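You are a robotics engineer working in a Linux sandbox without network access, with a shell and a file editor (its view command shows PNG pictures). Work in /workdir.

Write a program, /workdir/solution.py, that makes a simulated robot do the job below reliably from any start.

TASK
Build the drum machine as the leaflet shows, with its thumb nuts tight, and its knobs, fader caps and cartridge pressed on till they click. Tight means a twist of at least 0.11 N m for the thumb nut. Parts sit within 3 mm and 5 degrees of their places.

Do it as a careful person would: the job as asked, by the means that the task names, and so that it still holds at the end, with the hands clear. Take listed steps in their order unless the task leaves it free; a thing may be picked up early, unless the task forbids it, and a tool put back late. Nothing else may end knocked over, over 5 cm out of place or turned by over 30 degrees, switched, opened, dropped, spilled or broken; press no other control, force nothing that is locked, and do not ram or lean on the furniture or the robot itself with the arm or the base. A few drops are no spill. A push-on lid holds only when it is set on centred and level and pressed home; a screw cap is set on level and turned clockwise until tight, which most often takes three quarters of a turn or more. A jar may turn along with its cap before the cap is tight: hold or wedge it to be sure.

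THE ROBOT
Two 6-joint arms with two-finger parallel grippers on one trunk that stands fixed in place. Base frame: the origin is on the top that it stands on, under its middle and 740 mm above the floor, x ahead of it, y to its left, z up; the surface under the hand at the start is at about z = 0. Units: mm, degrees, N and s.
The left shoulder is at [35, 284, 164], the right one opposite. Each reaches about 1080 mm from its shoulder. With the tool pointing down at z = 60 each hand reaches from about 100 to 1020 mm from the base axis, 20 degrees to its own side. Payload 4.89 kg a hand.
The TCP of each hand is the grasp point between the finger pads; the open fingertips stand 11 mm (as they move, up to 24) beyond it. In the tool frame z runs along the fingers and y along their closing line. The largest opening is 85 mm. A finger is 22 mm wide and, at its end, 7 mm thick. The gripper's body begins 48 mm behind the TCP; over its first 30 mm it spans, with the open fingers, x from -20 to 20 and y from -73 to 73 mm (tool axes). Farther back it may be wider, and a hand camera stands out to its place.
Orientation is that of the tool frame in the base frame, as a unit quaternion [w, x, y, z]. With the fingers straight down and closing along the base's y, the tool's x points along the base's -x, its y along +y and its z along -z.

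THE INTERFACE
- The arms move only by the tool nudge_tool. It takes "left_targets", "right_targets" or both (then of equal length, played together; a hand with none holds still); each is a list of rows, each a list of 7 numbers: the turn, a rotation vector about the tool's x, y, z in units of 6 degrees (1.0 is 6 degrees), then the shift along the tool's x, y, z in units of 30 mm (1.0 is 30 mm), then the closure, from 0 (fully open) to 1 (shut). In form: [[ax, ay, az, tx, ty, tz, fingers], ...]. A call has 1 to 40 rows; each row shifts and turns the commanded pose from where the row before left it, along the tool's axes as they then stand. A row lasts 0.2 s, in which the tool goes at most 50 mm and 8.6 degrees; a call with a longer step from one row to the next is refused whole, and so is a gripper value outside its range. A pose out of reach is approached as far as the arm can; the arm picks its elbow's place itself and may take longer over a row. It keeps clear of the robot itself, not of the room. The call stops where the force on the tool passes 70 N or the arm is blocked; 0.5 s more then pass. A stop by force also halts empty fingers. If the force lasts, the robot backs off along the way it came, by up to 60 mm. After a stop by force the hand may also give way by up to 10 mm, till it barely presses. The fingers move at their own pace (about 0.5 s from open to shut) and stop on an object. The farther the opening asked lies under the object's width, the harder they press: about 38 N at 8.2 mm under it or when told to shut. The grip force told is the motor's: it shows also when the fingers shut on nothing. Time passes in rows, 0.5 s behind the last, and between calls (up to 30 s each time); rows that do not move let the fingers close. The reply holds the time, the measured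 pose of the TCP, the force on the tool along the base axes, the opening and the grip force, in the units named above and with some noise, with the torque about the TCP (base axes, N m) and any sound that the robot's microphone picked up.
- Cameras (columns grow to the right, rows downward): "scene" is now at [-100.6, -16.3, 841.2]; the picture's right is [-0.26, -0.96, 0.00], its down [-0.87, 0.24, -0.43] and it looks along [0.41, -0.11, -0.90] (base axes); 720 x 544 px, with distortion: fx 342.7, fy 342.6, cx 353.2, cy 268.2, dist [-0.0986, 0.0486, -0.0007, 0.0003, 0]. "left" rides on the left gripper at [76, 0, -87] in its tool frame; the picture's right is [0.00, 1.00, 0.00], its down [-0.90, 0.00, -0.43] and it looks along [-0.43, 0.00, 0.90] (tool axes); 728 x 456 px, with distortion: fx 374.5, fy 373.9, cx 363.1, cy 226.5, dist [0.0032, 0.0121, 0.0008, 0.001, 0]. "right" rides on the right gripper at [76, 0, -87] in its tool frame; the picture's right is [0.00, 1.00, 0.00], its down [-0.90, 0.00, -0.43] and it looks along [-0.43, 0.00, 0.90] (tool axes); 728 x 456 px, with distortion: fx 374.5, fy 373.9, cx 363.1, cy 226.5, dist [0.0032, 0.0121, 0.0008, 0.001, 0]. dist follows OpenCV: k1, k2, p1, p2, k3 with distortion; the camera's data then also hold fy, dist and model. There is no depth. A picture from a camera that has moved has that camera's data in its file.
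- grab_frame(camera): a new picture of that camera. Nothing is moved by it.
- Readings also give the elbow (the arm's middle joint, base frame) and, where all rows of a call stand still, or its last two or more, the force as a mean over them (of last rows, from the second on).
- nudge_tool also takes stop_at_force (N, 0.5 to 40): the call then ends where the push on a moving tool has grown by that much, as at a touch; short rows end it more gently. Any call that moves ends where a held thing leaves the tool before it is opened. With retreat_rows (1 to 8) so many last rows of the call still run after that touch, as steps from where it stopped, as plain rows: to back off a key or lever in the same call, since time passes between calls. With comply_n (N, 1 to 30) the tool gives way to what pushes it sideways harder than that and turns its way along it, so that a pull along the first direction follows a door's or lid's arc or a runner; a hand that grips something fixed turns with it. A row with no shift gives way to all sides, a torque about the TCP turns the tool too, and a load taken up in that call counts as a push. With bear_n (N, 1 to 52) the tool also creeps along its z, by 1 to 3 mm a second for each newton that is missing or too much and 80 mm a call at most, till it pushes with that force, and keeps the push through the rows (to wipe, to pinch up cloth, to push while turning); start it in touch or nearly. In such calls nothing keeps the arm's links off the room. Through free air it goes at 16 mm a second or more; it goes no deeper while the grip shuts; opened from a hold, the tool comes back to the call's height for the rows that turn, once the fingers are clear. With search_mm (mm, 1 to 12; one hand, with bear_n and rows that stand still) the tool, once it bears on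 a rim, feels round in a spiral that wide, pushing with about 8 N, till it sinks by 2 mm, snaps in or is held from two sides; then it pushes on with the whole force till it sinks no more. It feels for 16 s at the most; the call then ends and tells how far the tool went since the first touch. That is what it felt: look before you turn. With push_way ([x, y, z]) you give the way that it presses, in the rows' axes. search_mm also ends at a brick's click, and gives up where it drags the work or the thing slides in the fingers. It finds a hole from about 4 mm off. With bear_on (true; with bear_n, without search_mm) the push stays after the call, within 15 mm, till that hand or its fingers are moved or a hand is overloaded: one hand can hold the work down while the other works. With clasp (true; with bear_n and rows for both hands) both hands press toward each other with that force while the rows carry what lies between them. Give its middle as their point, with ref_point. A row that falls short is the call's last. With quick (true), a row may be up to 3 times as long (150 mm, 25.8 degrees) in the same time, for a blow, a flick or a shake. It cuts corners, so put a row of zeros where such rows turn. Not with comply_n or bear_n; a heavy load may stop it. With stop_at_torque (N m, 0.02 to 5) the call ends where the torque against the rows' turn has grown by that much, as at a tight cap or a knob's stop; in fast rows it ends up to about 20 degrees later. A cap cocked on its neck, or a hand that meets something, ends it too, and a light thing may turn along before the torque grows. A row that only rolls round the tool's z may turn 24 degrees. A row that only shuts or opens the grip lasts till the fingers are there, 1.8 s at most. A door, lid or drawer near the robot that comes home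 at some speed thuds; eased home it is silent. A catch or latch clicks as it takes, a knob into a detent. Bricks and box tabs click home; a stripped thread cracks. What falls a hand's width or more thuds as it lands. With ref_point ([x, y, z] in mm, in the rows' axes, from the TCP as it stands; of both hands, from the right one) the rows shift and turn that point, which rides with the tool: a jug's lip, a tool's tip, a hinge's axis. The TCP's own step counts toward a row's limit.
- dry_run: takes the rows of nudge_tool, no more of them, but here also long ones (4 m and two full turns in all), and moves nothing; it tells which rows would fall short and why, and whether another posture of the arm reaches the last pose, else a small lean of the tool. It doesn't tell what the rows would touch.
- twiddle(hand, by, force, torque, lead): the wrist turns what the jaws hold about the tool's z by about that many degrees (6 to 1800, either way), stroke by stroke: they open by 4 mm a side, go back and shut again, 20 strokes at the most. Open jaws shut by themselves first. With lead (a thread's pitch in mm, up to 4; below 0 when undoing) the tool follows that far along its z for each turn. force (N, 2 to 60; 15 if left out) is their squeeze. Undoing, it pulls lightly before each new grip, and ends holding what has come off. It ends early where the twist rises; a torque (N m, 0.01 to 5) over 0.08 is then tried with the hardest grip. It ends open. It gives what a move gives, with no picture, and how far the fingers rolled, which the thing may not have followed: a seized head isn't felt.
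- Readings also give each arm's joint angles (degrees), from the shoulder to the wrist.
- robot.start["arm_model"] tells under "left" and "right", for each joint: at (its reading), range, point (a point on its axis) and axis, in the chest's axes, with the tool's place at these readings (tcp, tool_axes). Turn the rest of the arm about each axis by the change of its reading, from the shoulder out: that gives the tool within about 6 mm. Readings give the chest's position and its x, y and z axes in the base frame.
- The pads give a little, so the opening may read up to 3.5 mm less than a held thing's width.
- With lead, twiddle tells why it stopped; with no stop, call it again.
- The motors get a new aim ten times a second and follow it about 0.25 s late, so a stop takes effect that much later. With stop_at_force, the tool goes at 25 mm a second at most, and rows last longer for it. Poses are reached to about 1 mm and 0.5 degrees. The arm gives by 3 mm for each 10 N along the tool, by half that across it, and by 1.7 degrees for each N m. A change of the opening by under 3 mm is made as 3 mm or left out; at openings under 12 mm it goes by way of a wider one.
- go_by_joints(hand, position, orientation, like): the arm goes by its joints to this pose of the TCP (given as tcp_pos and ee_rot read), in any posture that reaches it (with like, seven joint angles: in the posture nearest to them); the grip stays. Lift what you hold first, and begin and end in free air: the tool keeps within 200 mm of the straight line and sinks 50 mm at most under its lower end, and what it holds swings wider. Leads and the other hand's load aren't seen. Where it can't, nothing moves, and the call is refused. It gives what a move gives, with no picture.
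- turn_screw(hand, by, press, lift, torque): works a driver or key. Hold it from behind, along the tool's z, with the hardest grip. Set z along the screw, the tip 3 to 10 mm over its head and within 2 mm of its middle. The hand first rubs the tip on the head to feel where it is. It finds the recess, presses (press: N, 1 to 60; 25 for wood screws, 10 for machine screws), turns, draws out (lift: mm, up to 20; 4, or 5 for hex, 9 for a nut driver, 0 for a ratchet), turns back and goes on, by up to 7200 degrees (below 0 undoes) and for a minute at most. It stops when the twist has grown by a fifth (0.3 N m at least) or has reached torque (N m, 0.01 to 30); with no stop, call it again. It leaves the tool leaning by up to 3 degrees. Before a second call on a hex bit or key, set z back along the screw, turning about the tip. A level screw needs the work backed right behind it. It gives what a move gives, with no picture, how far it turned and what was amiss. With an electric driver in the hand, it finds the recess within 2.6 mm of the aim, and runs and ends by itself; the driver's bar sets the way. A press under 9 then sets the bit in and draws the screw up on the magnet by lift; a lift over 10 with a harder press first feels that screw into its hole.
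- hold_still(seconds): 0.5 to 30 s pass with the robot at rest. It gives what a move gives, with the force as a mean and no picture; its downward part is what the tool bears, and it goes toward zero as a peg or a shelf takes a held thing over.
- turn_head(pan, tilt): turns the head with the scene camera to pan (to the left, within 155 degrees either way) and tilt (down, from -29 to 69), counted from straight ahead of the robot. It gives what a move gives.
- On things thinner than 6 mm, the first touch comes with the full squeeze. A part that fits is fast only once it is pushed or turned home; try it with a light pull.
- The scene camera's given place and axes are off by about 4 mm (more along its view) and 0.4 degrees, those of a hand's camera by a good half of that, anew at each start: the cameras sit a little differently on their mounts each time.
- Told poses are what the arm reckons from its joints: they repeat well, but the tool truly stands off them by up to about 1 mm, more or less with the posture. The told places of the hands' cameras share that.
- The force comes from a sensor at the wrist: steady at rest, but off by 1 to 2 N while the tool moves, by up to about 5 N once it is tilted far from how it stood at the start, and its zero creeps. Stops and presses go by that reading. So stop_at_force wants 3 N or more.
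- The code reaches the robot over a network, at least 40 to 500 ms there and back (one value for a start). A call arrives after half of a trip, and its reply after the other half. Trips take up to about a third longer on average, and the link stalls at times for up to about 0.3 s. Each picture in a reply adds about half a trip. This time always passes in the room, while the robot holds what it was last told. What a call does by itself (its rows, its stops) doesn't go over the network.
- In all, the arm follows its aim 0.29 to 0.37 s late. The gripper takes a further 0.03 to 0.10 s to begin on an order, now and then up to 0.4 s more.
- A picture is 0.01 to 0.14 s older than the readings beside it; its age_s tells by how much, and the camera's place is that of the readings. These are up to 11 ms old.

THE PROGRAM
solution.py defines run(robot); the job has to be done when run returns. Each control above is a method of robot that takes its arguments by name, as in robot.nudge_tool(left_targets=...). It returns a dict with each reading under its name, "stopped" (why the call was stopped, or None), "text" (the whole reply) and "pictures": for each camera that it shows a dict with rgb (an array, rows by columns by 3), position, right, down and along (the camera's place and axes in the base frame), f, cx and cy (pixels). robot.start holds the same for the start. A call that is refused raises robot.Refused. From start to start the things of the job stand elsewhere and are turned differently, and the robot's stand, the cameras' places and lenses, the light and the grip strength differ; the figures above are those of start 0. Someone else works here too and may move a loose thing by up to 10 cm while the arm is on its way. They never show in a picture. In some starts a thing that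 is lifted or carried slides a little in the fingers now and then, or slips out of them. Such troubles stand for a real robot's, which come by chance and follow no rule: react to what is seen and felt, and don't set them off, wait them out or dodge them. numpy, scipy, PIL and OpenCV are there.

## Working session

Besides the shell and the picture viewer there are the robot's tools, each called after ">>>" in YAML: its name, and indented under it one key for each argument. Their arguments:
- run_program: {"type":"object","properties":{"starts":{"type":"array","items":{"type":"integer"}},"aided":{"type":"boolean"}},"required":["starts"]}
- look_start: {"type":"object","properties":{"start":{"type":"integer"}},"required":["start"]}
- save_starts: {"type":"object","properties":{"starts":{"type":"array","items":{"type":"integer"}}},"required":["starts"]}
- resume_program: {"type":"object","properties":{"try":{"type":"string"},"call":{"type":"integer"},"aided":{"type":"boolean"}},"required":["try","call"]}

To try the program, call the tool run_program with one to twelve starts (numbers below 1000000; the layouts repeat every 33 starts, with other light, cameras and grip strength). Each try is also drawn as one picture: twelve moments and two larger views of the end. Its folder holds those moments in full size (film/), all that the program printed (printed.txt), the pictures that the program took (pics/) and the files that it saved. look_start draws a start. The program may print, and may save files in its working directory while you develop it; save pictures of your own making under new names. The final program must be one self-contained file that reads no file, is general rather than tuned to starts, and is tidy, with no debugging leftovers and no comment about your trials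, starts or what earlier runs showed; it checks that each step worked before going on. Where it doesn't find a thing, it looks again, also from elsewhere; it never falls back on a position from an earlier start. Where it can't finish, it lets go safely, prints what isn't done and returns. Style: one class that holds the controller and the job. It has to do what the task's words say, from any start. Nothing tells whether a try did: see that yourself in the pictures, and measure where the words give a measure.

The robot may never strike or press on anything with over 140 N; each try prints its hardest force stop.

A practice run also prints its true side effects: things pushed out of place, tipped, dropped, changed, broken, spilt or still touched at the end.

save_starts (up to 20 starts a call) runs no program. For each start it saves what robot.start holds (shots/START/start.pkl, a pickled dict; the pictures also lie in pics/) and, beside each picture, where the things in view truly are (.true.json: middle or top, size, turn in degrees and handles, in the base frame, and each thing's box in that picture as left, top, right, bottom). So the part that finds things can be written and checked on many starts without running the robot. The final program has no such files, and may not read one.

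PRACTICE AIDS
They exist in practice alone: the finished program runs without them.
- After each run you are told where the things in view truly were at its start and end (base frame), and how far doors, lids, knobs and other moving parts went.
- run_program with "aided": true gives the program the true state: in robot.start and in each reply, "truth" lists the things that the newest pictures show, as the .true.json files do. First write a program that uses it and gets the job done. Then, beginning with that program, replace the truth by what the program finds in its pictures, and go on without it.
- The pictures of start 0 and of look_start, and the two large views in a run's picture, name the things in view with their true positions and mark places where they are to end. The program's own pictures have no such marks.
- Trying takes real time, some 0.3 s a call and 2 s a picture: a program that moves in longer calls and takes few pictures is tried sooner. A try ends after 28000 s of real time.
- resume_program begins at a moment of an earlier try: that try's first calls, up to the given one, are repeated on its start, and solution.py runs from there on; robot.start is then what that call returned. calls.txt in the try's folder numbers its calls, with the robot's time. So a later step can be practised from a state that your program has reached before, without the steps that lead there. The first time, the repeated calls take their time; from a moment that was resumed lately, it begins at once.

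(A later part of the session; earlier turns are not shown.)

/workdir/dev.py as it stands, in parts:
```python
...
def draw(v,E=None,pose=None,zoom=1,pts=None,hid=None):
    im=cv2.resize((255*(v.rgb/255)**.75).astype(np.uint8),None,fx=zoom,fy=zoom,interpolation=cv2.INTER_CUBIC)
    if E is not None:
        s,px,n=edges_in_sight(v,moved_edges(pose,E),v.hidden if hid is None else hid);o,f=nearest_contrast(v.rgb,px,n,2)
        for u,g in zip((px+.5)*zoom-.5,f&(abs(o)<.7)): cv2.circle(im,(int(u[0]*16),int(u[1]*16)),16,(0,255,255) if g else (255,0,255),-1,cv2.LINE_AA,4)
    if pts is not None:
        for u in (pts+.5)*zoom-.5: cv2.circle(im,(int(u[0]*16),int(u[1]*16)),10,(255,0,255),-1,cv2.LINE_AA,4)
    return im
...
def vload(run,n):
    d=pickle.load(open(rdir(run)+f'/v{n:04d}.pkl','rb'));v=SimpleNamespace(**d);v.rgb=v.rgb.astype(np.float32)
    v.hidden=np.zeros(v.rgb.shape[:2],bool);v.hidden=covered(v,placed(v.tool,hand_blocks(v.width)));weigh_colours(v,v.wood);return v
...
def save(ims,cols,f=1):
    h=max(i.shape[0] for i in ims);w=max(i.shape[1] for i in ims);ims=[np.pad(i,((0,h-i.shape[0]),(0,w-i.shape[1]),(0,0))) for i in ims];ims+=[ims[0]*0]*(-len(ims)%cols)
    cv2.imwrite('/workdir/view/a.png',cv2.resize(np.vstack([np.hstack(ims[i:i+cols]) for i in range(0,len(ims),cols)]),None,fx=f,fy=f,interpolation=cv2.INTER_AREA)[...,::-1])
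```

```bash
cd /workdir; cat src/c_see.py src/d_kit.py
```

```text
# ---------------------------------------------------------------- pictures

MOUNT = shift(75.8, 0, -87.7) @ turn(y=-25.5) @ turn(z=90)


def told_pose(picture):
    left, _, right = np.linalg.svd(np.column_stack([picture["right"], picture["down"], picture["along"]]))
    pose = shift(*picture["position"])
    pose[:3, :3] = left @ right
    return pose


def make_view(picture, pose):
    lens = np.array([[picture["f"], 0, picture["cx"]], [0, picture["fy"], picture["cy"]], [0, 0, 1]])
    rgb = np.asarray(picture["rgb"], np.float32)
    return SimpleNamespace(rgb=rgb, pose=pose, lens=lens, dist=np.array(picture["dist"], float),
                           hidden=np.zeros(rgb.shape[:2], bool))


def project(view, points):
    """The pixels of these points; those behind or far beside the camera land outside the picture."""
    local = (np.asarray(points, float) - view.pose[:3, 3]) @ view.pose[:3, :3]
    depth = np.maximum(local[..., 2], 1e-3)
    x, y = np.clip(local[..., 0] / depth, -2, 2), np.clip(local[..., 1] / depth, -2, 2)
    k1, k2, p1, p2, k3 = view.dist
    r2 = x * x + y * y
    gain = 1 + r2 * (k1 + r2 * (k2 + r2 * k3))
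    bent = np.stack([x * gain + 2 * p1 * x * y + p2 * (r2 + 2 * x * x),
                     y * gain + 2 * p2 * x * y + p1 * (r2 + 2 * y * y)], -1)
    return bent * np.diag(view.lens)[:2] + view.lens[:2, 2]


def on_level(view, pixels, z):
    """Where the rays of these pixels meet the level z."""
    plain = cv2.undistortPoints(np.asarray(pixels, float).reshape(-1, 1, 2), view.lens, view.dist).reshape(-1, 2)
    rays = np.column_stack([plain, np.ones(len(plain))]) @ view.pose[:3, :3].T
    return view.pose[:3, 3] + rays * ((z - view.pose[2, 3]) / np.minimum(rays[:, 2:], -0.05))


def covered(view, blocks, margin=3):
    """The mask of the pixels that these convex blocks cover."""
    mask = np.zeros(view.hidden.shape, np.uint8)
    for block in blocks:
        cv2.fillConvexPoly(mask, cv2.convexHull(np.round(project(view, block)).astype(np.int32)), 1)
    return cv2.dilate(mask, np.ones((2 * margin + 1, 2 * margin + 1), np.uint8)) > 0


def large_patches(mask, size):
    return cv2.morphologyEx(mask.astype(np.uint8), cv2.MORPH_OPEN, np.ones((size, size), np.uint8))


def sample(image, pixels, outside=0):
    pixels = np.asarray(pixels, np.float32).reshape(len(pixels), -1, 2)
    return cv2.remap(np.asarray(image, np.float32), pixels[..., 0], pixels[..., 1], cv2.INTER_LINEAR,
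                     borderValue=outside)


# ---------------------------------------------------------------- fitting edges
# An edge is a row of a point, its direction, and the side from which it is seen (zero: any).

def line_edges(start, end, count, side=(0, 0, 0)):
    start, end = np.array(start, float), np.array(end, float)
    points = start + (end - start) * np.linspace(0, 1, count + 2)[1:-1, None]
    return np.hstack([points, np.tile([*unit(end - start), *side], (count, 1))])


def ring_edges(x, y, z, radius, count, facing=0):
    angle = np.arange(count) * 2 * np.pi / count
    out = np.column_stack([np.cos(angle), np.sin(angle), np.zeros(count)])
    return np.hstack([[x, y, z] + radius * out, np.cross(UP, out), facing * out])


def frame_edges(x, y, z, half_x, half_y, facing=0, pitch=6.0, leeway=0.0):
    """A rectangle; with facing 1 its sides count only from without, with -1 only from within, but for some leeway."""
    corners = [np.array([x + a * half_x, y + b * half_y, z]) for a, b in ((-1, -1), (1, -1), (1, 1), (-1, 1))]
    return np.vstack([line_edges(a, b, max(1, int(np.linalg.norm(b - a) / pitch)),
                                 facing * np.cross(unit(b - a), UP) + leeway * UP)
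                      for a, b in zip(corners, corners[1:] + corners[:1])])


def moved_edges(pose, edges):
    return np.hstack([apply(pose, edges[:, :3]), edges[:, 3:6] @ pose[:3, :3].T, edges[:, 6:] @ pose[:3, :3].T])


def edges_in_sight(view, edges, hidden):
    """Which edges can be seen, their pixels and their normals in the picture."""
    pixels = project(view, edges[:, :3])
    along = unit(project(view, edges[:, :3] + 0.1 * edges[:, 3:6]) - pixels)
    turned_to = (unit(view.pose[:3, 3] - edges[:, :3]) * edges[:, 6:]).sum(1)
    seen = ((turned_to > 0.02) | ~edges[:, 6:].any(1)) & (sample(hidden, pixels, 1)[:, 0] < 0.1)
    seen &= ((pixels > 6) & (pixels < np.array(hidden.shape[::-1]) - 7)).all(1)
    return seen, pixels[seen], along[seen] @ [[0, -1], [1, 0]]


def nearest_contrast(image, pixels, normals, reach):
    """How far along each normal the best edge lies, and whether there is one. In a one-channel image only falls count."""
    steps = np.arange(-reach - 3, reach + 3.01, 0.5)
    line = pixels[:, None] + normals[:, None] * steps[:, None]
    across = (normals @ [[0, 1], [-1, 0]])[:, None]
    profile = sum(sample(image, line + k * across) for k in (-1.2, 0, 1.2)) / 3
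    if image.ndim == 2:
        slope = -5 * gaussian_filter1d(profile, 1.3, axis=1, order=1)
    else:
        slope = np.linalg.norm(gaussian_filter1d(np.sqrt(profile + 8), 1.3, axis=1, order=1), axis=2)
    before, here, after = slope[:, 5:-7], slope[:, 6:-6], slope[:, 7:-5]
    merit = here * ((here >= before) & (here >= after)) * np.exp(-0.5 * (steps[6:-6] / reach) ** 2)
    rows, best = np.arange(len(pixels)), merit.argmax(1)
    a, b, c = before[rows, best], here[rows, best], after[rows, best]
    return steps[6:-6][best] + 0.25 * (a - c) / np.minimum(a - 2 * b + c, -1e-6), merit[rows, best] > 0.15


def nudged(pose, change):
    return pose @ shift(*change[:3]) @ turn(*change[3:6])


def outline(view, blocks, pose):
    """The edges of the silhouette of a body of convex blocks, with their normals outward."""
    pixels = [project(view, apply(pose, block)).astype(np.float32) for block in blocks]
    hulls = [cv2.convexHull(corners, clockwise=False, returnPoints=False)[:, 0] for corners in pixels]
    rows = []
    for index, (block, corners, hull) in enumerate(zip(blocks, pixels, hulls)):
        others = [pixels[k][hulls[k]] for k in range(len(blocks)) if k != index]
        for a, b in zip(hull, np.roll(hull, -1)):
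            count = min(int(np.linalg.norm(corners[b] - corners[a]) / 3) + 1, 30)
            for t in (np.arange(count) + 0.5) / count:
                spot = corners[a] + t * (corners[b] - corners[a])
                if all(cv2.pointPolygonTest(other, spot.tolist(), False) < 0 for other in others):
                    rows.append([*(block[a] + t * (block[b] - block[a])), *unit(block[b] - block[a]), 0, 0, 0])
    return np.array(rows).reshape(-1, 9)


def fit_edges(view, model, pose, spread, reaches=(8, 5, 3, 2, 2), hidden=None, paint=None):
    """Moves a model, within about spread (mm and degrees along its axes), till its edges lie on the picture's.

    The model is an array of edges or, with a paint (a map of one colour), a list of blocks whose outline is used.
    Gives the pose, and the share and the count of the edges in sight that were met."""
    hidden = view.hidden if hidden is None else hidden
    change = np.zeros(7)
    prior = np.diag(1 / np.square([*spread, 1e-3 if paint is None else 0.8]))
    fit = SimpleNamespace(pose=pose, share=0.0, count=0)
    for reach in reaches:
        now = nudged(pose, change)
        edges = model if paint is None else outline(view, model, now)
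        seen, pixels, normals = edges_in_sight(view, moved_edges(now, edges), hidden)
        if seen.sum() < 10:
            return SimpleNamespace(pose=pose, share=0.0, count=0)
        offsets, found = nearest_contrast(view.rgb if paint is None else paint, pixels, normals, reach)
        offsets -= change[6] - (0 if paint is None else 0.3)
        slopes = [((project(view, apply(nudged(pose, change[:6] + 0.01 * axis), edges[seen, :3])) - pixels)
                   * normals).sum(1) / 0.01 for axis in np.eye(6)]
        slopes, step = np.column_stack(slopes + [np.ones(len(pixels))]), np.zeros(7)
        for scale in (0.6, 0.4, 0.3, 0.25, 0.25, 0.25):
            weights = found / (1 + ((offsets - slopes @ step) / (scale * reach)) ** 2) ** 2
            step = np.linalg.solve(slopes.T @ (slopes * weights[:, None]) + prior,
                                   slopes.T @ (weights * offsets) - prior @ change)
        change = change + step
        good = found & (np.abs(offsets - slopes @ step) < 0.8)
        fit = SimpleNamespace(pose=nudged(pose, change), share=good.mean(), count=good.sum())
    return fit


def fit_mount(sightings):
    """Where the camera sits on the hand, from pairs of the tool's pose and the case's pose before the camera."""
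    first = sightings[0][0] @ MOUNT @ sightings[0][1]
    level = flat(*first[:2, 3], heading(first))

    def misses(x):
        errors = [inverse(nudged(level, x[6:])) @ tool @ nudged(MOUNT, x) @ seen for tool, seen in sightings]
        return np.concatenate([np.r_[error[:3, 3] / 0.35, rotvec(error) / 0.12] for error in errors]
                              + [x / [1.5, 1.5, 2.5, 0.2, 0.2, 0.2, 20, 20, 0.5, 0.1, 0.1, 5]])

    return nudged(MOUNT, least_squares(misses, np.zeros(12), loss="soft_l1", f_scale=2.0).x)


# ---------------------------------------------------------------- colours
# A tint is log(red / green) and log(blue / green), less the table's, so that light and cast drop out.
# A second tint is that of the same plastic with a sheen on it.

TINTS = {"red": [(0.88, 0.17), (0.5, 0.3)], "yellow": [(0.05, -0.8)], "green": [(-0.9, -0.29), (-0.65, -0.02)],
         "blue": [(-0.6, 0.8)]}


def weigh_colours(view, wood=None):
    """Adds the maps of tint, light and bare table to a view. Gives the table's tint, sought near wood."""
    logs = np.log(cv2.GaussianBlur(view.rgb, (0, 0), 0.7) + 6)
    tint, light = logs[..., ::2] - logs[..., 1:2], logs.max(2)
    some = tint[::4, ::4][~view.hidden[::4, ::4]]
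    if wood is None:
        counts, red, blue = np.histogram2d(*some.T, bins=20, range=[[-0.1, 0.5], [-0.75, -0.15]])
        row, column = np.unravel_index(cv2.GaussianBlur(counts, (3, 3), 0).argmax(), counts.shape)
        wood = np.array([red[row], blue[column]]) + 0.015
    for _ in range(3):
        near = some[np.linalg.norm(some - wood, axis=1) < 0.07]
        wood = np.median(near, 0) if len(near) > 1000 else wood
    view.tint = (tint - wood).astype(np.float32)
    woody = (np.linalg.norm(cv2.blur(view.tint, (3, 3)), axis=2) < 0.13) & ~view.hidden
    usual = np.median(light[woody]) if woody.sum() > 5000 else np.median(light)
    weights = (woody & (light > usual - 0.7)).astype(np.float32)
    view.light = light - (cv2.blur(light * weights, (91, 91)) + 0.02 * usual) / (cv2.blur(weights, (91, 91)) + 0.02)
    view.table = woody & (view.light > -0.6)
    view.paints = {}
    return wood


def paint_of(view, colour):
    """A map that is about 1 on this colour and about 0 on the table."""
    if colour in view.paints:
        return view.paints[colour]
    red, blue = view.tint[..., 0], view.tint[..., 1]
    if colour == "black":
        paint = np.minimum(0.35 * np.clip(2.6 * blue - 1.6 * red, 0, 1) - 0.6 * view.light, 0.3 - 1.5 * view.light)
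        paint -= 3 * np.maximum(np.hypot(red, blue) - 0.5, 0)
    elif colour == "orange":
        paint = np.minimum(2.0 * red, -2.6 * blue).clip(0, 1) * np.clip(2.0 + 2.0 * view.light, 0, 1)
        for contour in cv2.findContours((paint > 0.7).astype(np.uint8), cv2.RETR_EXTERNAL, cv2.CHAIN_APPROX_NONE)[0]:
            paint = np.maximum(paint, cv2.fillConvexPoly(np.zeros_like(paint), cv2.convexHull(contour), 0.9))
    else:
        paint = np.max([(a * red + b * blue - np.abs(b * red - a * blue)) / (a * a + b * b) for a, b in TINTS[colour]], 0)
        if colour == "yellow":
            glare = np.maximum(2 * view.light - 0.5, (view.rgb[..., :2].min(2) - 205) / 40)
            paint = np.maximum(paint, np.minimum(glare, 2.0 - 4 * blue))
    view.paints[colour] = np.clip(paint, 0, 1.2).astype(np.float32)
    return view.paints[colour]


def blobs(view, colour):
    """The patches of one colour: their middle, hull, area and how much of their border is bare table."""
    mask = large_patches((paint_of(view, colour) > 0.42) & ~view.hidden, 3)
    found = []
    for contour in cv2.findContours(mask, cv2.RETR_EXTERNAL, cv2.CHAIN_APPROX_NONE)[0]:
        hull = cv2.convexHull(contour)
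        moments = cv2.moments(hull)
        if not 50 < moments["m00"] < 40000:
            continue
        middle = np.array([moments["m10"], moments["m01"]]) / moments["m00"]
        rim = contour[:, 0] + 5 * unit(contour[:, 0] - middle)
        found.append(SimpleNamespace(middle=middle, hull=hull[:, 0].astype(float), area=moments["m00"],
                                     bare=sample(view.table, rim).mean(), cut=sample(view.hidden, rim, 1).mean()))
    return found


# ---------------------------------------------------------------- the kit
# Case and panel share a frame: x along the long side, y to the back, z up from the underside.

COLOURS = ("red", "yellow", "green", "blue")
COLUMNS = (-92.0, -48.0, -4.0, 40.0)
WELL_ROWS = (-11.0, -55.0)
POT_ROW = 50.0
STUDS = ((-130.0, 70.0), (130.0, -70.0), (130.0, 70.0), (-130.0, -70.0))
LEVERS = ((75.0, -45.0), (103.0, -20.0))
SOCKET = (84.0, 50.0)
BOARD, PANEL_SEAT, PANEL_THICKNESS, PITCH = 14.0, 34.0, 3.0, 0.8


def block(half_x, half_y, bottom, top, x=0.0, y=0.0):
    return np.array([(x + a * half_x, y + b * half_y, z) for z in (bottom, top) for a in (-1, 1) for b in (-1, 1)])


def drum(radius, bottom, top, x=0.0, y=0.0, count=24):
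    return np.vstack([ring_edges(x, y, z, radius, count)[:, :3] for z in (bottom, top)])


CASE_EDGES = np.vstack(
    [ring_edges(x, y, BOARD, 9, 12) for x in COLUMNS for y in WELL_ROWS]
    + [frame_edges(x, y, 18.8, 16.5, 16.5) for x in COLUMNS for y in WELL_ROWS]
    + [frame_edges(-26, -33, 18.8, 87, 43)]
    + [frame_edges(x, POT_ROW, z, 8, 8, facing, 5) for x in COLUMNS for z, facing in ((14.4, 1), (27.7, -1))]
    + [frame_edges(x, -32, 27.6, 5, 32) for x, _ in LEVERS]
    + [line_edges((-140, side * 84.6, 33.8), (140, side * 84.6, 33.8), 28, (0, -side, 0)) for side in (-1, 1)]
    + [line_edges((side * 154.7, -80, 32.8), (side * 154.7, 80, 32.8), 16, (-side, 0, 0)) for side in (-1, 1)])
PANEL_EDGES = np.vstack(
    [ring_edges(x, POT_ROW, PANEL_THICKNESS, 16, 24) for x in COLUMNS]
    + [frame_edges(x, 10, PANEL_THICKNESS, 18, 2) for x in COLUMNS]
    + [frame_edges(x, y, PANEL_THICKNESS, 15.1, 15.1, 1) for x in COLUMNS for y in WELL_ROWS]
    + [ring_edges(x, y, PANEL_THICKNESS, 3.25, 8, 1) for x, y in STUDS]
    + [frame_edges(x, -32, PANEL_THICKNESS, 2.6, 25.5, 1) for x, _ in LEVERS]
    + [frame_edges(*SOCKET, PANEL_THICKNESS, 22.1, 6.1, 1), frame_edges(0, 0, PANEL_THICKNESS, 145, 85, -1, 7, 0.35)])

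# Each part as convex blocks about its own axis, and the ways in which it can rest.
SHAPES = {"pad": [block(15.7, 15.7, 0, 4), np.vstack([block(13.65, 13.65, 4, 26), block(11, 11, 5, 30)])],
          "knob": [np.vstack([drum(10.3, 0, 2), drum(8.6, 17, 18)[24:]])],
          "nut": [drum(9.3, 5.8, 15), drum(5.5, 0, 5.8)],
          "cap": [np.vstack([block(12, 7, 0, 10.4), block(9, 6, 11, 16.6)])],
          "cartridge": [block(20, 5.3, 0, 42)]}
STANDING = np.eye(4)
CAP_LYING = shift(y=8, z=7) @ turn(x=90)
IN_HOLDER = shift(z=4.3)
AS_LAID_OUT = {"pad": [STANDING], "knob": [STANDING], "nut": [STANDING], "cap": [CAP_LYING, STANDING],
               "cartridge": [IN_HOLDER]}
YAW_PERIOD = {"pad": 90, "knob": 1, "nut": 1, "cap": 360, "cartridge": 180}
KINDS_OF = {"red": ("pad", "knob"), "yellow": ("pad", "knob", "nut"), "green": ("pad", "knob"),
            "blue": ("pad", "knob"), "black": ("cap",), "orange": ("cartridge",)}
COMPASS = ring_edges(0, 0, 0, 1, 20)[:, :2]


# ---------------------------------------------------------------- finding things in a view

def find_unit(view, edges, height, floor=0.0, tipping=0.2):
    """The case or the panel that rests at floor, from two of its four coloured marks at this height; or None."""
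    marks = []
    for x, colour in zip(COLUMNS, COLOURS):
        for blob in blobs(view, colour):
            spot = on_level(view, blob.middle, height)[0]
            width = np.ptp(on_level(view, blob.hull, height)[:, :2] @ COMPASS.T, axis=0)
            if blob.bare < 0.5 and 10 < width.min() and width.max() < 44:
                marks.append((x, spot))
    best = None
    for (x, spot), (other_x, other) in itertools.combinations(marks, 2):
        way = other - spot
        if x == other_x or abs(np.linalg.norm(way) - (other_x - x)) > 6 + tipping:
            continue
        guess = flat(*spot[:2], np.degrees(np.arctan2(way[1], way[0])), floor) @ shift(-x, -POT_ROW)
        if best is not None and apart(guess, best.pose)[0] < 15 and apart(guess, best.pose)[1] < 8:
            continue
        fit = fit_edges(view, edges, guess, [5, 5, 1 + 2.5 * tipping, tipping, tipping, 3], (9, 6, 6, 4, 3, 2, 2))
        if fit.share > 0.6 and fit.count > (120 if best is None else best.count):
            best = fit
    return best


def refind(view, edges, pose, spread, hidden=None):
    """The fit of the case or the panel close to where it is expected, or None."""
    best = max((fit_edges(view, edges, pose, spread, reaches, hidden)
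                for reaches in ((5, 3, 2, 2), (8, 5, 3, 2, 2), (14, 10, 7, 5, 3, 2, 2))), key=lambda fit: fit.count)
    return best if best.count >= 35 and best.share > (0.55 if best.count > 70 else 0.7) else None


def find_loose_panel(view):
    """The panel, lying on the table or else askew on something; or None."""
    fits = (find_unit(view, PANEL_EDGES, floor + PANEL_THICKNESS, floor, tipping)
            for floor, tipping in ((0, 0.2), (48, 3.0), (24, 5.0)))
    return next((fit for fit in fits if fit is not None), None)


def visible_blocks(kind, rest):
    blocks = [apply(rest, piece) for piece in SHAPES[kind]]
    return [np.maximum(piece, [-99, -99, 15]) for piece in blocks] if rest is IN_HOLDER else blocks


def match_part(view, blob, kind, colour, rest, floor=0.0):
    """The pose in which a part of this kind, resting so, explains the blob best; or None."""
    blocks = visible_blocks(kind, rest)
    corners = np.vstack(blocks)
    spot = on_level(view, blob.middle, floor + corners[:, 2].min() + np.ptp(corners[:, 2]) / 2)[0]
    scale = view.lens[0, 0] / np.linalg.norm(spot - view.pose[:3, 3])
    period = YAW_PERIOD[kind] if lean(rest) < 30 else 360
    guesses = [flat(*spot[:2], yaw, floor) for yaw in range(0, period, 10)]
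    misses = ((blob.hull @ COMPASS.T).max(0) + 1.2
              - (project(view, [apply(guess, corners) for guess in guesses]) @ COMPASS.T).max(1))
    slides = misses @ COMPASS / 10
    errors = np.sqrt(np.mean((misses - slides @ COMPASS.T) ** 2, axis=1))
    best, tipping = None, 3.0 if rest is IN_HOLDER else 0.01
    for index in range(len(guesses)):
        if errors[index] > min(errors[index - 1], errors[(index + 1) % len(errors)], 1.0 + 1.8 * scale):
            continue
        here, there = on_level(view, [blob.middle, blob.middle + slides[index]], spot[2])
        fit = fit_edges(view, blocks, shift(*(there - here)) @ guesses[index], [3, 3, 0.01, tipping, 0.01, 10],
                        (4, 3, 2, 2), paint=paint_of(view, colour))
        merit = fit.share - 0.15 * errors[index] / (1 + scale)
        if fit.share > 0.5 and (best is None or merit > best.merit):
            level = flat(*apply(fit.pose, [0, 0, 36 * (rest is IN_HOLDER)])[:2], heading(fit.pose), floor)
            best = SimpleNamespace(kind=kind, colour=colour, pose=level @ rest, merit=merit, scale=scale,
                                   pixel=blob.middle)
    return best


def label_forward(view, pose):
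    """The cartridge's pose with the label on its front, or None if the view shows neither broad face."""
    if unit(view.pose[:3, 3] - apply(pose, [0, 0, 28])) @ pose[:3, 1] > 0:
        pose = pose @ turn(z=180)
    if unit(view.pose[:3, 3] - apply(pose, [0, 0, 28])) @ pose[:3, 1] > -0.3:
        return None
    face = apply(pose, [(x, -6, z) for x in range(-10, 11, 4) for z in (24, 27, 30)])
    return pose if np.median(sample(view.tint[..., 1], project(view, face))) > -0.3 else pose @ turn(z=180)


def has_bore(view, pose):
    """Whether the middle of this part's top is much darker than the ring around it."""
    middle = sample(view.light, project(view, apply(pose, ring_edges(0, 0, 15, 1, 6)[:, :3]))).mean()
    return middle < np.median(sample(view.light, project(view, apply(pose, ring_edges(0, 0, 15, 6, 12)[:, :3])))) - 0.3


def find_parts(view):
    """The loose parts that stand or lie on the bare table in a view."""
    parts = []
    for colour, kinds in KINDS_OF.items():
        for blob in blobs(view, colour):
            if blob.cut > 0.1 or blob.bare < {"orange": 0.0, "black": 0.6}.get(colour, 0.35):
                continue
            matches = [match_part(view, blob, kind, colour, rest) for kind in kinds for rest in AS_LAID_OUT[kind]]
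            matches = [match for match in matches if match is not None]
            if colour == "yellow" and any(match.kind != "pad" and has_bore(view, match.pose) for match in matches):
                matches = [match for match in matches if match.kind == "nut"]
            else:
                matches = [match for match in matches if match.kind != "nut"]
            if matches:
                part = max(matches, key=lambda match: match.merit)
                turned = label_forward(view, part.pose) if part.kind == "cartridge" else part.pose
                part.pose, part.oriented = part.pose if turned is None else turned, turned is not None
                parts.append(part)
    return parts
```

```bash
cd /workdir; awk '/== 9 panel/,0' runs/025_start4/log.txt | cut -c1-260 | head -60; ls runs/025_start4 | head -30
```

```text
== 9 panel #185 t=378 cpu=10
 panel #185 right [ 295.4 -550.3    0.8   -0.1   -0.1  164.1] cost 6 [-131.  -22.   33.    0.   -0.   90.]
   .186 nudge l  [159.3, 225.6, 607.6] F [-0.2, -0.5, 0.4] w 0.0  
   .187 nudge r  [310.9, -248.5, 168.4] F [0.4, 0.3, 0.1] w 0.0  
   .188 look r
  !case #188 True [ 311.8 -249.4   -0.6   -0.     0.   -90.1] [ 315.7 -252.2    0.8   -0.    -0.1  -90.3]
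   .189 nudge r  [311.6, -249.2, 168.0] F [0.0, 0.3, -0.1] w 0.0  
   .190 look r
   .191 nudge r  [311.5, -249.2, 169.1] F [0.3, 0.8, -0.6] w 0.0  
   .192 look r
  !case #192 True [ 315.1 -252.6    0.2   -0.1   -0.1  -90.3] [ 310.3 -247.5    0.7   -0.     0.1  -90.3]
   .193 nudge r  [311.0, -249.3, 169.1] F [0.4, 0.2, -0.7] w 0.0  
   .194 look r
  !case #194 True [ 310.3 -247.5    0.7   -0.     0.1  -90.3] [ 315.1 -247.4    0.4    0.1    0.1  -90.2]
 mount right [1.7 1.5 1.5] [-1.4  0.3 -0.3]
   .195 nudge r  [289.2, -118.6, 141.2] F [0.2, -0.5, 0.1] w 30.0  
   .196 look r
   .197 nudge r  [427.2, -565.0, 138.6] F [0.0, 0.4, 0.0] w 30.0  
   .198 look r
   .199 nudge r  [428.7, -567.9, 124.7] F [0.0, 0.7, -0.1] w 30.0  
   .200 nudge r {'stop_at_force': 6.0} [428.9, -568.1, 33.4] F [0.0, 0.7, 0.5] w 30.0  
   .201 nudge r  [429.0, -568.2, 33.5] F [0.0, 0.6, 0.3] w 30.0  
   .202 nudge r  [429.6, -568.4, 33.5] F [-0.4, 0.3, -0.2] w 30.0  
   .203 nudge r  [429.5, -568.4, 33.6] F [-0.3, 0.4, 0.2] w 8.0  
   .204 nudge r  [426.4, -564.3, 103.9] F [-0.1, 0.2, -4.0] w 8.0  
   .205 look r
  panel in hand #205 (array([-130.8,  -22.3,   33.4,   -1.5,   -0.1,   88.7]), array([ 303.2,  -15.4,   66.5,   -0. ,    1.7, -104.5])) [([294.0, -553.0, 84.0], 165.0, 2)]
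   .206 nudge r  [289.2, -118.2, 104.8] F [0.4, 0.6, -2.8] w 8.4  
   .207 look r
  panel in hand #207 None [([322.0, -248.0, 78.0], -87.0, 5)]
   .208 nudge r  [426.1, -564.3, 103.5] F [0.1, 0.8, -3.2] w 8.7  
   .209 nudge r {'stop_at_force': 6.06} [427.6, -567.4, 37.4] F [-0.3, 0.3, -2.0] w 8.0 stopped in row 16 (right hand):  change 
   .210 nudge r {'stop_at_force': 6.06} [428.5, -567.8, 37.3] F [-1.4, 1.3, 1.9] w 8.0 stopped in row 2 (right hand):  changed 
   .211 nudge r  [427.8, -567.4, 37.3] F [0.0, 0.7, 0.2] w 30.4  
   .212 nudge r  [428.0, -567.4, 139.6] F [0.2, 0.5, -0.7] w 30.4  
  !lay_panel #212 False [ 304.2  -13.    -0.4   -0.2    0.1 -105.6]
 panel #212 right [ 297.5 -553.8   -0.1   -0.2   -0.   164.2] cost 2 [-131.  -22.   33.    0.   -0.   90.]
   .213 nudge r  [287.8, -118.3, 141.1] F [0.4, -0.2, -0.6] w 30.4  
   .214 nudge r  [287.9, -118.5, 141.1] F [0.1, -0.1, -0.6] w 30.4  
   .215 look r
  !case #215 False [ 311.8 -249.6    0.1   -0.1   -0.   -90.3] [ 311.8 -249.6    0.1   -0.1   -0.   -90.3]
  !take_panel FAILED #215
   .216 nudge r  [439.9, -39.2, 329.5] F [-0.1, -0.2, -0.9] w 0.0  
   .217 look r
  !case #217 False [ 311.8 -249.6    0.1   -0.1   -0.   -90.3] [ 311.8 -249.6    0.1   -0.1   -0.   -90.3]
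  !scout #217 right [440 -40   0]
   .218 nudge r  [160.3, -227.0, 607.9] F [0.5, 0.3, -0.3] w 0.0  
   .219 nudge l  [439.7, 120.9, 329.0] F [-0.3, -0.7, 1.0] w 0.0  
   .220 look l
  !case #220 False [ 311.8 -249.6    0.1   -0.1   -0.   -90.3] [ 311.8 -249.6    0.1   -0.1   -0.   -90.3]
  !scout #220 left [440 120  40]
   .221 nudge l  [159.3, 225.2, 607.8] F [0.3, -0.4, 0.4] w 0.0  
   .222 nudge r  [430.3, -400.1, 329.4] F [-0.1, 0.1, -0.5] w 0.0  
   .223 look r
  !case #223 False [ 311.8 -249.6    0.1   -0.1   -0.   -90.3] [ 311.8 -249.6    0.1   -0.1   -0.   -90.3]
  !scout #223 right [ 430 -400  -30]
   .224 nudge r  [159.0, -227.1, 607.7] F [0.1, 0.3, -0.4] w 0.0  
   .225 nudge l  [379.1, 300.6, 330.4] F [-0.5, -0.8, 0.4] w 0.0  
   .226 look l
  !case #226 False [ 311.8 -249.6    0.1   -0.1   -0.   -90.3] [ 311.8 -249.6    0.1   -0.1   -0.   -90.3]
calls.txt
film
film.png
log.txt
pics
printed.txt
solution.py
state_00.b64
state_01.b64
state_02.b64
state_03.b64
state_04.b64
state_05.b64
state_06.b64
state_07.b64
state_08.b64
state_09.b64
state_last.b64
v0005.pkl
v0007.pkl
v0010.pkl
v0013.pkl
v0015.pkl
v0017.pkl
v0019.pkl
v0021.pkl
v0023.pkl
v0025.pkl
v0031.pkl
v0045.pkl
```

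```bash
cd /workdir; cat > /tmp/a.py <<'E'
exec(open('/workdir/dev.py').read())
ims=[]
for n in (196,207,215,229):
    v=vload('025_start4',n);ims.append(draw(v));print(n,[(t['name'],t['centre'],t.get('yaw'),t.get('tilt')) for t in v.truth if 'panel' in t['name'] or 'case' in t['name'] or 'drum' in t['name']])
save(ims,2)
E
PYTHONPATH=. python3 /tmp/a.py; awk '/== 9 panel/,0' runs/025_start4/log.txt | cut -c1-260 | sed -n '66,100p'
```

```text
  !scout #229 right [ 330 -120   90]
 panel #229 right [ 293.1 -556.     0.1    0.    -0.1  163.5] cost 6 [-131.  -22.   33.    0.   -0.   90.]
   .230 nudge r  [259.5, -88.6, 140.0] F [-0.2, 0.4, -0.1] w 30.0  
   .231 look r
   .232 nudge r  [425.1, -571.9, 139.8] F [-0.1, 0.6, -0.4] w 30.0  
   .233 look r
   .234 nudge r  [427.3, -572.0, 124.7] F [0.0, 0.0, -0.4] w 30.0  
   .235 nudge r {'stop_at_force': 6.0} [427.6, -572.0, 33.3] F [-0.4, 0.5, -0.1] w 30.0  
   .236 nudge r  [427.6, -572.0, 33.3] F [-0.5, 0.5, 0.3] w 30.0  
   .237 nudge r  [426.8, -571.6, 33.1] F [-0.4, 0.4, -0.1] w 30.0  
   .238 nudge r  [426.8, -571.6, 33.1] F [-0.5, 0.2, -0.2] w 30.0  
   .239 nudge r  [427.8, -572.3, 33.1] F [0.0, -0.6, -0.1] w 8.0  
   .240 nudge r  [425.2, -571.9, 103.3] F [0.2, 0.6, -3.9] w 8.0  
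   .241 look r
  panel in hand #241 (array([-130.8,  -22.7,   33.3,   -1.6,   -0.3,   88.7]), array([ 337.7,  -93.3,   65.3,   -0.3,    1.8, -118.3])) [([293.0, -560.0, 84.0], 165.0, 2)]
   .242 nudge r  [259.8, -86.0, 104.5] F [-0.8, -0.1, -1.1] w 8.4  
   .243 look r
  panel in hand #243 None [([305.0, -211.0, 81.0], -80.0, 12)]
   .244 nudge r  [426.0, -570.7, 104.2] F [-0.2, 1.0, -3.4] w 8.7  
   .245 nudge r {'stop_at_force': 6.06} [428.2, -570.7, 38.6] F [-0.2, 0.0, -0.3] w 8.0 stopped in row 16 (right hand):  change 
   .246 nudge r {'stop_at_force': 6.06} [428.1, -570.8, 38.6] F [-0.5, 0.5, 0.3] w 8.0 stopped in row 3 (right hand):  changed 
   .247 nudge r  [428.1, -570.8, 38.6] F [-0.5, 0.8, -0.1] w 29.6  
   .248 nudge r  [428.1, -570.6, 139.8] F [0.1, 0.2, -0.5] w 29.6  
  !lay_panel #248 False [ 334.7  -91.4   -0.7   -0.2   -0.1 -119.4]
 panel #248 right [ 295.4 -555.9   -0.1   -0.1   -0.1  163.5] cost 2 [-131.  -22.   33.    0.   -0.   90.]
   .249 nudge r  [259.7, -86.1, 140.3] F [-0.2, -0.3, -0.6] w 29.6  
   .250 look r
  !case #250 False [ 309.7 -209.2    0.3   -0.    -0.   -77.1] [ 309.7 -209.2    0.3   -0.    -0.   -77.1]
  !take_panel FAILED #250
   .251 nudge r  [440.6, -40.4, 330.0] F [-0.5, -0.4, -0.3] w 0.0  
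   .252 look r
  !case #252 False [ 309.7 -209.2    0.3   -0.    -0.   -77.1] [ 309.7 -209.2    0.3   -0.    -0.   -77.1]
  !scout #252 right [440 -40   0]
   .253 nudge r  [159.4, -224.0, 608.1] F [-0.2, 0.4, 0.0] w 0.0  
   .254 nudge l  [439.9, 120.3, 329.9] F [-0.5, -0.3, 0.7] w 0.0  Traceback (most recent call last):
  File "/tmp/a.py", line 1, in <module>
    exec(open('/workdir/dev.py').read())
    ~~~~^^^^^^^^^^^^^^^^^^^^^^^^^^^^^^^^
  File "<string>", line 2, in <module>
  File "/tmp/all.py", line 5, in <module>
    import cv2
ModuleNotFoundError: No module named 'cv2'
```

```bash
cd /workdir; echo $PYTHONPATH; cp /tmp/a.py s1.py; python3 s1.py
```

```text
196 [('drum machine case', [313.0, -250.0, 25.0], -90.0, 0), ('top panel', [297.0, -555.0, 18.0], 164.0, 0)]
207 [('drum machine case', [311.0, -209.0, 25.0], -77.0, 0), ('top panel', [322.0, -248.0, 78.0], -87.0, 5)]
215 [('drum machine case', [311.0, -209.0, 25.0], -77.0, 0), ('top panel', [295.0, -557.0, 18.0], 164.0, 0)]
229 [('drum machine case', [311.0, -209.0, 25.0], -77.0, 0), ('top panel', [295.0, -557.0, 18.0], 164.0, 0)]
```

View /workdir/view/a.png

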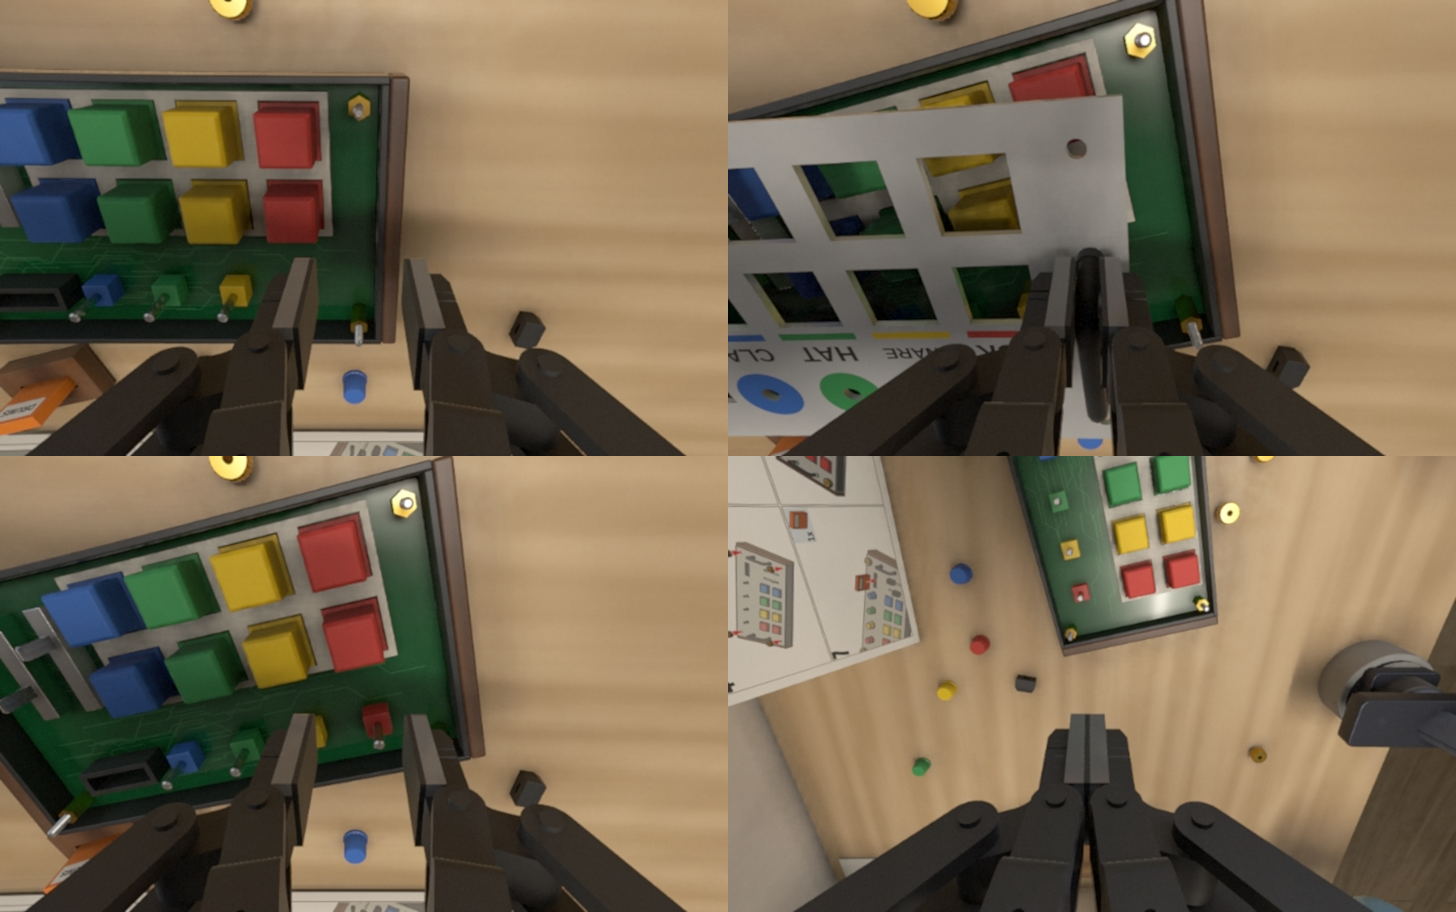

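```bash
cd /workdir; for d in runs/024_* runs/025_*; do echo "== $d"; grep -E 'panel in hand|^ panel #|lay_panel' $d/log.txt | sed 's/array//g' | cut -c1-210; done; cat runs/025_start4/printed.txt | tail -20
```

```text
== runs/024_start0
 panel #206 left [ 349.7 -506.9   -0.6   -0.    -0.1  124.3] cost 1 [131. -22.  33.  -0.  -0. -90.]
  panel in hand #220 (([131.1, -21.3,  33.6,  -0.8,  -0. , -89.5]), ([ 231. , -253.8,   67.8,   -0.2,   -0.9,  147.3])) [([349.0, -507.0, 86.0], 124.0, 1)]
  !lay_panel #223 False False
== runs/024_start1
 panel #207 right [ 303.7 -535.7   -0.5    0.     0.    24. ] cost 3 [131.  22.  33.   0.  -0.  90.]
  panel in hand #228 (([131.4,  21.8,  34.5,   1.1,   0.3,  89.3]), ([308.6,   6.1,  67.6,   0.3,  -1.1, 115.1])) [([302.0, -538.0, 86.0], 24.0, 1)]
  panel in hand #230 (([131.6,  22.1,  34.5,   1.6,   1.2,  88.7]), ([ 1.5, -2.1, 69.5,  0.8, -0.5,  0.9])) [([297.0, -231.0, 87.0], -90.0, 1)]
  panel in hand #236 (([131.5,  22.1,  34.4,   1.5,   1.2,  88.8]), ([-0.3, -0.5, 33.8,  0. , -0. ,  0.2])) [([299.0, -229.0, 52.0], -91.0, 0)]
  lay_panel #239 True [-0.3 -0.5 34.1 -0.1 -0.1  0.2]
== runs/024_start12
 panel #247 right [ 190.7 -781.    -0.5   -0.1    0.1 -155. ] cost 1 [-131.  -22.   33.    0.   -0.   90.]
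  panel in hand #269 (([-131.5,  -22.2,   34.2,   -1.1,   -0.2,   89.4]), ([ 369.5, -103.6,   68.9,   -0.3,    1.2,  -61.5])) [([191.0, -784.0, 86.0], -154.0, 1)]
  panel in hand #272 (([-131.6,  -22.3,   34.1,   -1.4,   -0.3,   89.1]), ([-1. ,  0.6, 72.3, -0.3,  0.1,  0.2])) [([313.0, -419.0, 90.0], -93.0, 0)]
  panel in hand #275 (([-131.6,  -22.4,   34.1,   -1.5,   -0.6,   88.9]), ([-0.7,  0.4, 34.4, -0.3,  0.1, -0. ])) [([313.0, -420.0, 52.0], -93.0, 0)]
  lay_panel #278 True [-0.9 -0.1 34.5 -0.3  0.1 -0. ]
== runs/024_start2
 panel #242 right [ 313.1 -537.3    1.    -0.1   -0.1  -40.3] cost 2 [131. -22.  33.   0.  -0.  90.]
  panel in hand #255 (([131.5, -22.7,  33.8,   1.3,   0.2,  90.9]), ([376.9, -17.8,  67.2,   0.1,  -1.2,  47.1])) [([318.0, -533.0, 85.0], -41.0, 1)]
  panel in hand #257 (([131.9, -23.4,  33.6,   2.9,  -1. ,  92.6]), ([ 2.5,  2.6, 67.1, -1.6, -1.5, -1.5])) [([327.0, -159.0, 85.0], -90.0, 2)]
  panel in hand #262 (([131.8, -23.3,  33.6,   2.9,  -1.2,  92.7]), ([ 0.5,  0.3, 34.5, -0.2, -0.1, -0.3])) [([324.0, -158.0, 52.0], -89.0, 0)]
  lay_panel #265 True [ 1.   0.  34.5 -0.2 -0.1 -0.4]
== runs/025_start10
== runs/025_start11
== runs/025_start4
 panel #185 right [ 295.4 -550.3    0.8   -0.1   -0.1  164.1] cost 6 [-131.  -22.   33.    0.   -0.   90.]
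  panel in hand #205 (([-130.8,  -22.3,   33.4,   -1.5,   -0.1,   88.7]), ([ 303.2,  -15.4,   66.5,   -0. ,    1.7, -104.5])) [([294.0, -553.0, 84.0], 165.0, 2)]
  panel in hand #207 None [([322.0, -248.0, 78.0], -87.0, 5)]
  !lay_panel #212 False [ 304.2  -13.    -0.4   -0.2    0.1 -105.6]
 panel #212 right [ 297.5 -553.8   -0.1   -0.2   -0.   164.2] cost 2 [-131.  -22.   33.    0.   -0.   90.]
 panel #229 right [ 293.1 -556.     0.1    0.    -0.1  163.5] cost 6 [-131.  -22.   33.    0.   -0.   90.]
  panel in hand #241 (([-130.8,  -22.7,   33.3,   -1.6,   -0.3,   88.7]), ([ 337.7,  -93.3,   65.3,   -0.3,    1.8, -118.3])) [([293.0, -560.0, 84.0], 165.0, 2)]
  panel in hand #243 None [([305.0, -211.0, 81.0], -80.0, 12)]
  !lay_panel #248 False [ 334.7  -91.4   -0.7   -0.2   -0.1 -119.4]
 panel #248 right [ 295.4 -555.9   -0.1   -0.1   -0.1  163.5] cost 2 [-131.  -22.   33.    0.   -0.   90.]
 panel #276 right [ 293.5 -566.5    0.1    0.    -0.   165.2] cost 6 [-131.  -22.   33.    0.   -0.   90.]
  panel in hand #286 (([-130.8,  -22.2,   33.8,   -1.7,   -0. ,   88.6]), ([272.5,  53.8,  66.1,   0.2,   1.9, -87.9])) [([294.0, -571.0, 84.0], 167.0, 2)]
  panel in hand #289 None [([383.0, -290.0, 70.0], -82.0, 10)]
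  !lay_panel #294 False [269.7  51.1  -0.6  -0.2   0.  -89.4]
 panel #294 right [ 293.3 -567.    -0.3   -0.1    0.   165.2] cost 6 [-131.  -22.   33.    0.   -0.   90.]
== runs/025_start5
 panel #186 right [ 315.1 -655.7    0.6   -0.1    0.    -7.2] cost 2 [131.  22.  33.   0.  -0.  90.]
  panel in hand #206 (([131.4,  22.6,  33.9,   1.2,  -0.1,  89.4]), ([358.8,  -2.1,  66.9,   0.2,  -1.4,  83.8])) [([315.0, -657.0, 84.0], -7.0, 1)]
  panel in hand #208 (([131.7,  23. ,  33.7,   1.9,   0.7,  88.6]), ([ 1.1, -2.7, 69.2,  0.9, -0.9,  0.8])) [([318.0, -300.0, 87.0], -90.0, 1)]
  panel in hand #214 (([131.7,  22.7,  33.6,   2. ,   0.5,  88.5]), ([-0.1, -0.5, 34.6, -0. , -0.1,  0.2])) [([321.0, -299.0, 52.0], -90.0, 0)]
  lay_panel #217 True [ 0.2  0.2 34.6 -0.1 -0.2  0.1]
== runs/025_start6
 panel #192 right [ 269.4 -491.2    0.1   -0.     0.1 -117.8] cost 0 [-131.   22.   33.    0.   -0.   90.]
  panel in hand #204 (([-130.9,   22.6,   33.5,   -1.3,    0.3,   91.2]), ([370.4, -59.3,  66.6,   0.1,   1.5, -31. ])) [([267.0, -489.0, 84.0], -119.0, 2)]
  panel in hand #206 (([-130.9,   22.6,   33.5,   -1.5,    0.3,   91.5]), ([-0.1, -2.2, 69.7, -0.5,  0.4, -0.4])) [([313.0, -116.0, 88.0], -88.0, 1)]
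  panel in hand #210 (([-130.9,   22.8,   33.4,   -1.6,    0.7,   91.6]), ([-0.1, -0.3, 34.2,  0. , -0.1,  0. ])) [([315.0, -116.0, 52.0], -88.0, 0)]
  lay_panel #213 True [-0.3 -0.2 34.  -0.  -0.   0. ]
== runs/025_start7
 panel #193 right [ 420.3 -595.3    3.6   -0.     0.   -68.1] cost 0 [-131.  -22.   33.    0.   -0.   90.]
  panel in hand #207 (([-131. ,  -22.2,   33.2,   -1.1,    0.2,   88.8]), ([347.1, 109.5,  66.1,   0.2,   1.5,  25.3])) [([422.0, -593.0, 84.0], -67.0, 2)]
  panel in hand #209 (([-131.2,  -22.7,   33.2,   -2.2,   -0.4,   87.4]), ([-1.3,  3. , 67.8, -0.2,  1.1,  1.8])) [([326.0, -241.0, 86.0], -90.0, 1)]
  panel in hand #215 (([-131.2,  -22.3,   32.8,   -2.3,   -0.4,   87.4]), ([-0.5,  0.3, 34.1, -0. ,  0.1,  0.3])) [([323.0, -242.0, 52.0], -92.0, 0)]
  lay_panel #218 True [-0.5  0.3 34.3 -0.1  0.2  0.3]
== runs/025_start8
 panel #182 right [ 295.8 -553.9    4.5    0.1   -0.   155.4] cost 2 [-131.  -22.   33.    0.   -0.   90.]
  panel in hand #202 (([-130. ,  -22.1,   32.8,   -0.7,   -0.1,   89.3]), ([ 356.9,  -17. ,   66.4,   -0.3,    0.7, -113.7])) [([296.0, -555.0, 85.0], 156.0, 1)]
  panel in hand #205 (([-130.1,  -21.7,   32.2,   -1.3,   -0.1,   88.5]), ([-1.1,  0. , 68.4,  0. ,  0.7,  0.7])) [([313.0, -199.0, 86.0], -89.0, 1)]
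  panel in hand #212 (([-130.2,  -21.8,   32. ,   -1.3,   -0.2,   88.7]), ([-0.6,  1.1, 33.9,  0. ,  0.1, -0. ])) [([314.0, -200.0, 52.0], -90.0, 0)]
  lay_panel #215 True [ 0.1  1.2 34.5 -0.2 -0.1  0. ]
== runs/025_start9
 panel #198 right [ 303.8 -562.3    6.     0.1   -0.  -150.6] cost 1 [-131.  -22.   33.    0.   -0.   90.]
  panel in hand #208 (([-131.4,  -21.7,   34. ,   -1.7,    0.4,   88.6]), ([349.1,  -9.8,  66.9,   0.3,   1.7, -58.4])) [([306.0, -564.0, 84.0], -149.0, 2)]
  panel in hand #210 None [([331.0, -212.0, 79.0], -88.0, 5)]
  !lay_panel #213 False [347.2 -14.2   0.1   0.1   0.  -59.4]
 panel #213 right [ 301.9 -561.7    0.3    0.1    0.  -150.5] cost 1 [-131.  -22.   33.    0.   -0.   90.]
 panel #217 right [ 327.2 -570.2    0.4    0.1    0.  -141.1] cost 1 [-131.  -22.   33.    0.   -0.   90.]
  panel in hand #228 (([-131.4,  -21.9,   33.5,   -1.5,    0.5,   88.7]), ([355.3,  15. ,  65.8,   0.4,   2. , -48.7])) [([331.0, -571.0, 83.0], -140.0, 2)]
  panel in hand #230 (([-131.4,  -21.5,   32.9,   -2. ,    0.5,   88.3]), ([-1.2,  0.4, 70.6,  0.3,  0.5,  0.5])) [([324.0, -214.0, 88.0], -91.0, 0)]
  panel in hand #236 (([-131.4,  -21.7,   33.1,   -2. ,    0.4,   88.1]), ([-0.4,  0.2, 33.9,  0.1,  0.2,  0.2])) [([323.0, -214.0, 52.0], -91.0, 0)]
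  lay_panel #239 True [-0.6  0.4 34.1  0.   0.1  0.2]
Stopped: the panel did not go on. Not done: panel, thumb nut, thumb nut, thumb nut, thumb nut, red knob, yellow knob, green knob, blue knob, fader cap, fader cap, cartridge.
```

```bash
cd /workdir; awk '/== 9 panel/,/== 10/' runs/025_start9/log.txt | cut -c1-200 | sed -n '14,40p'; sed -n '203,208p' runs/025_start4/calls.txt | cut -c1-400
```

```text
   .209 nudge r  [304.6, -82.7, 105.1] F [0.0, 1.0, -3.4] w 8.8  
   .210 look r
  panel in hand #210 None [([331.0, -212.0, 79.0], -88.0, 5)]
   .211 nudge r  [407.8, -478.2, 105.0] F [-0.9, 1.3, -3.5] w 10.1  
  !LOST #211 10.1 [ 407.8 -478.2  105.    -1.5    0.2  -62.3]
   .212 nudge r  [407.4, -479.0, 105.0] F [-0.5, 1.6, -0.2] w 30.4  
   .213 nudge r  [407.2, -478.9, 141.5] F [-1.2, 0.9, -0.3] w 30.4  
  !lay_panel #213 False [347.2 -14.2   0.1   0.1   0.  -59.4]
 panel #213 right [ 301.9 -561.7    0.3    0.1    0.  -150.5] cost 1 [-131.  -22.   33.    0.   -0.   90.]
   .214 nudge r  [304.6, -83.3, 141.2] F [-0.7, 0.5, 0.2] w 30.4  
   .215 look r
   .216 nudge r  [405.3, -478.0, 140.4] F [-0.7, 1.2, 0.0] w 30.4  
   .217 look r
  !take_panel FAILED #217
 panel #217 right [ 327.2 -570.2    0.4    0.1    0.  -141.1] cost 1 [-131.  -22.   33.    0.   -0.   90.]
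   .218 nudge r  [302.7, -83.7, 140.2] F [-0.6, 0.7, -0.1] w 30.4  
   .219 look r
   .220 nudge r  [416.4, -470.8, 139.9] F [-0.7, 1.6, 0.5] w 30.4  
   .221 look r
   .222 nudge r  [415.6, -470.0, 124.7] F [-0.2, 1.1, 0.3] w 30.4  
   .223 nudge r {'stop_at_force': 6.0} [416.3, -470.5, 33.8] F [-0.6, 0.9, 0.7] w 30.4  
   .224 nudge r  [415.4, -470.2, 33.6] F [-0.7, 0.4, 0.4] w 30.4  
   .225 nudge r  [414.9, -471.1, 33.8] F [0.1, 1.0, 0.9] w 30.4  
   .226 nudge r  [414.8, -471.0, 33.8] F [0.0, 1.4, 0.8] w 7.9  
   .227 nudge r  [416.1, -469.6, 103.8] F [-0.7, 0.5, -3.5] w 7.9  
   .228 look r
  panel in hand #228 (array([-131.4,  -21.9,   33.5,   -1.5,    0.5,   88.7]), array([355.3,  15. ,  65.8,   0.4,   2. , -48.7])) [([331.0, -571.0, 83.0], -140.0, 2)]
203 424.5 s nudge_tool
204 427.2 s nudge_tool
205 427.5 s grab_frame
206 435.3 s nudge_tool
207 435.6 s grab_frame
208 443.3 s nudge_tool
```

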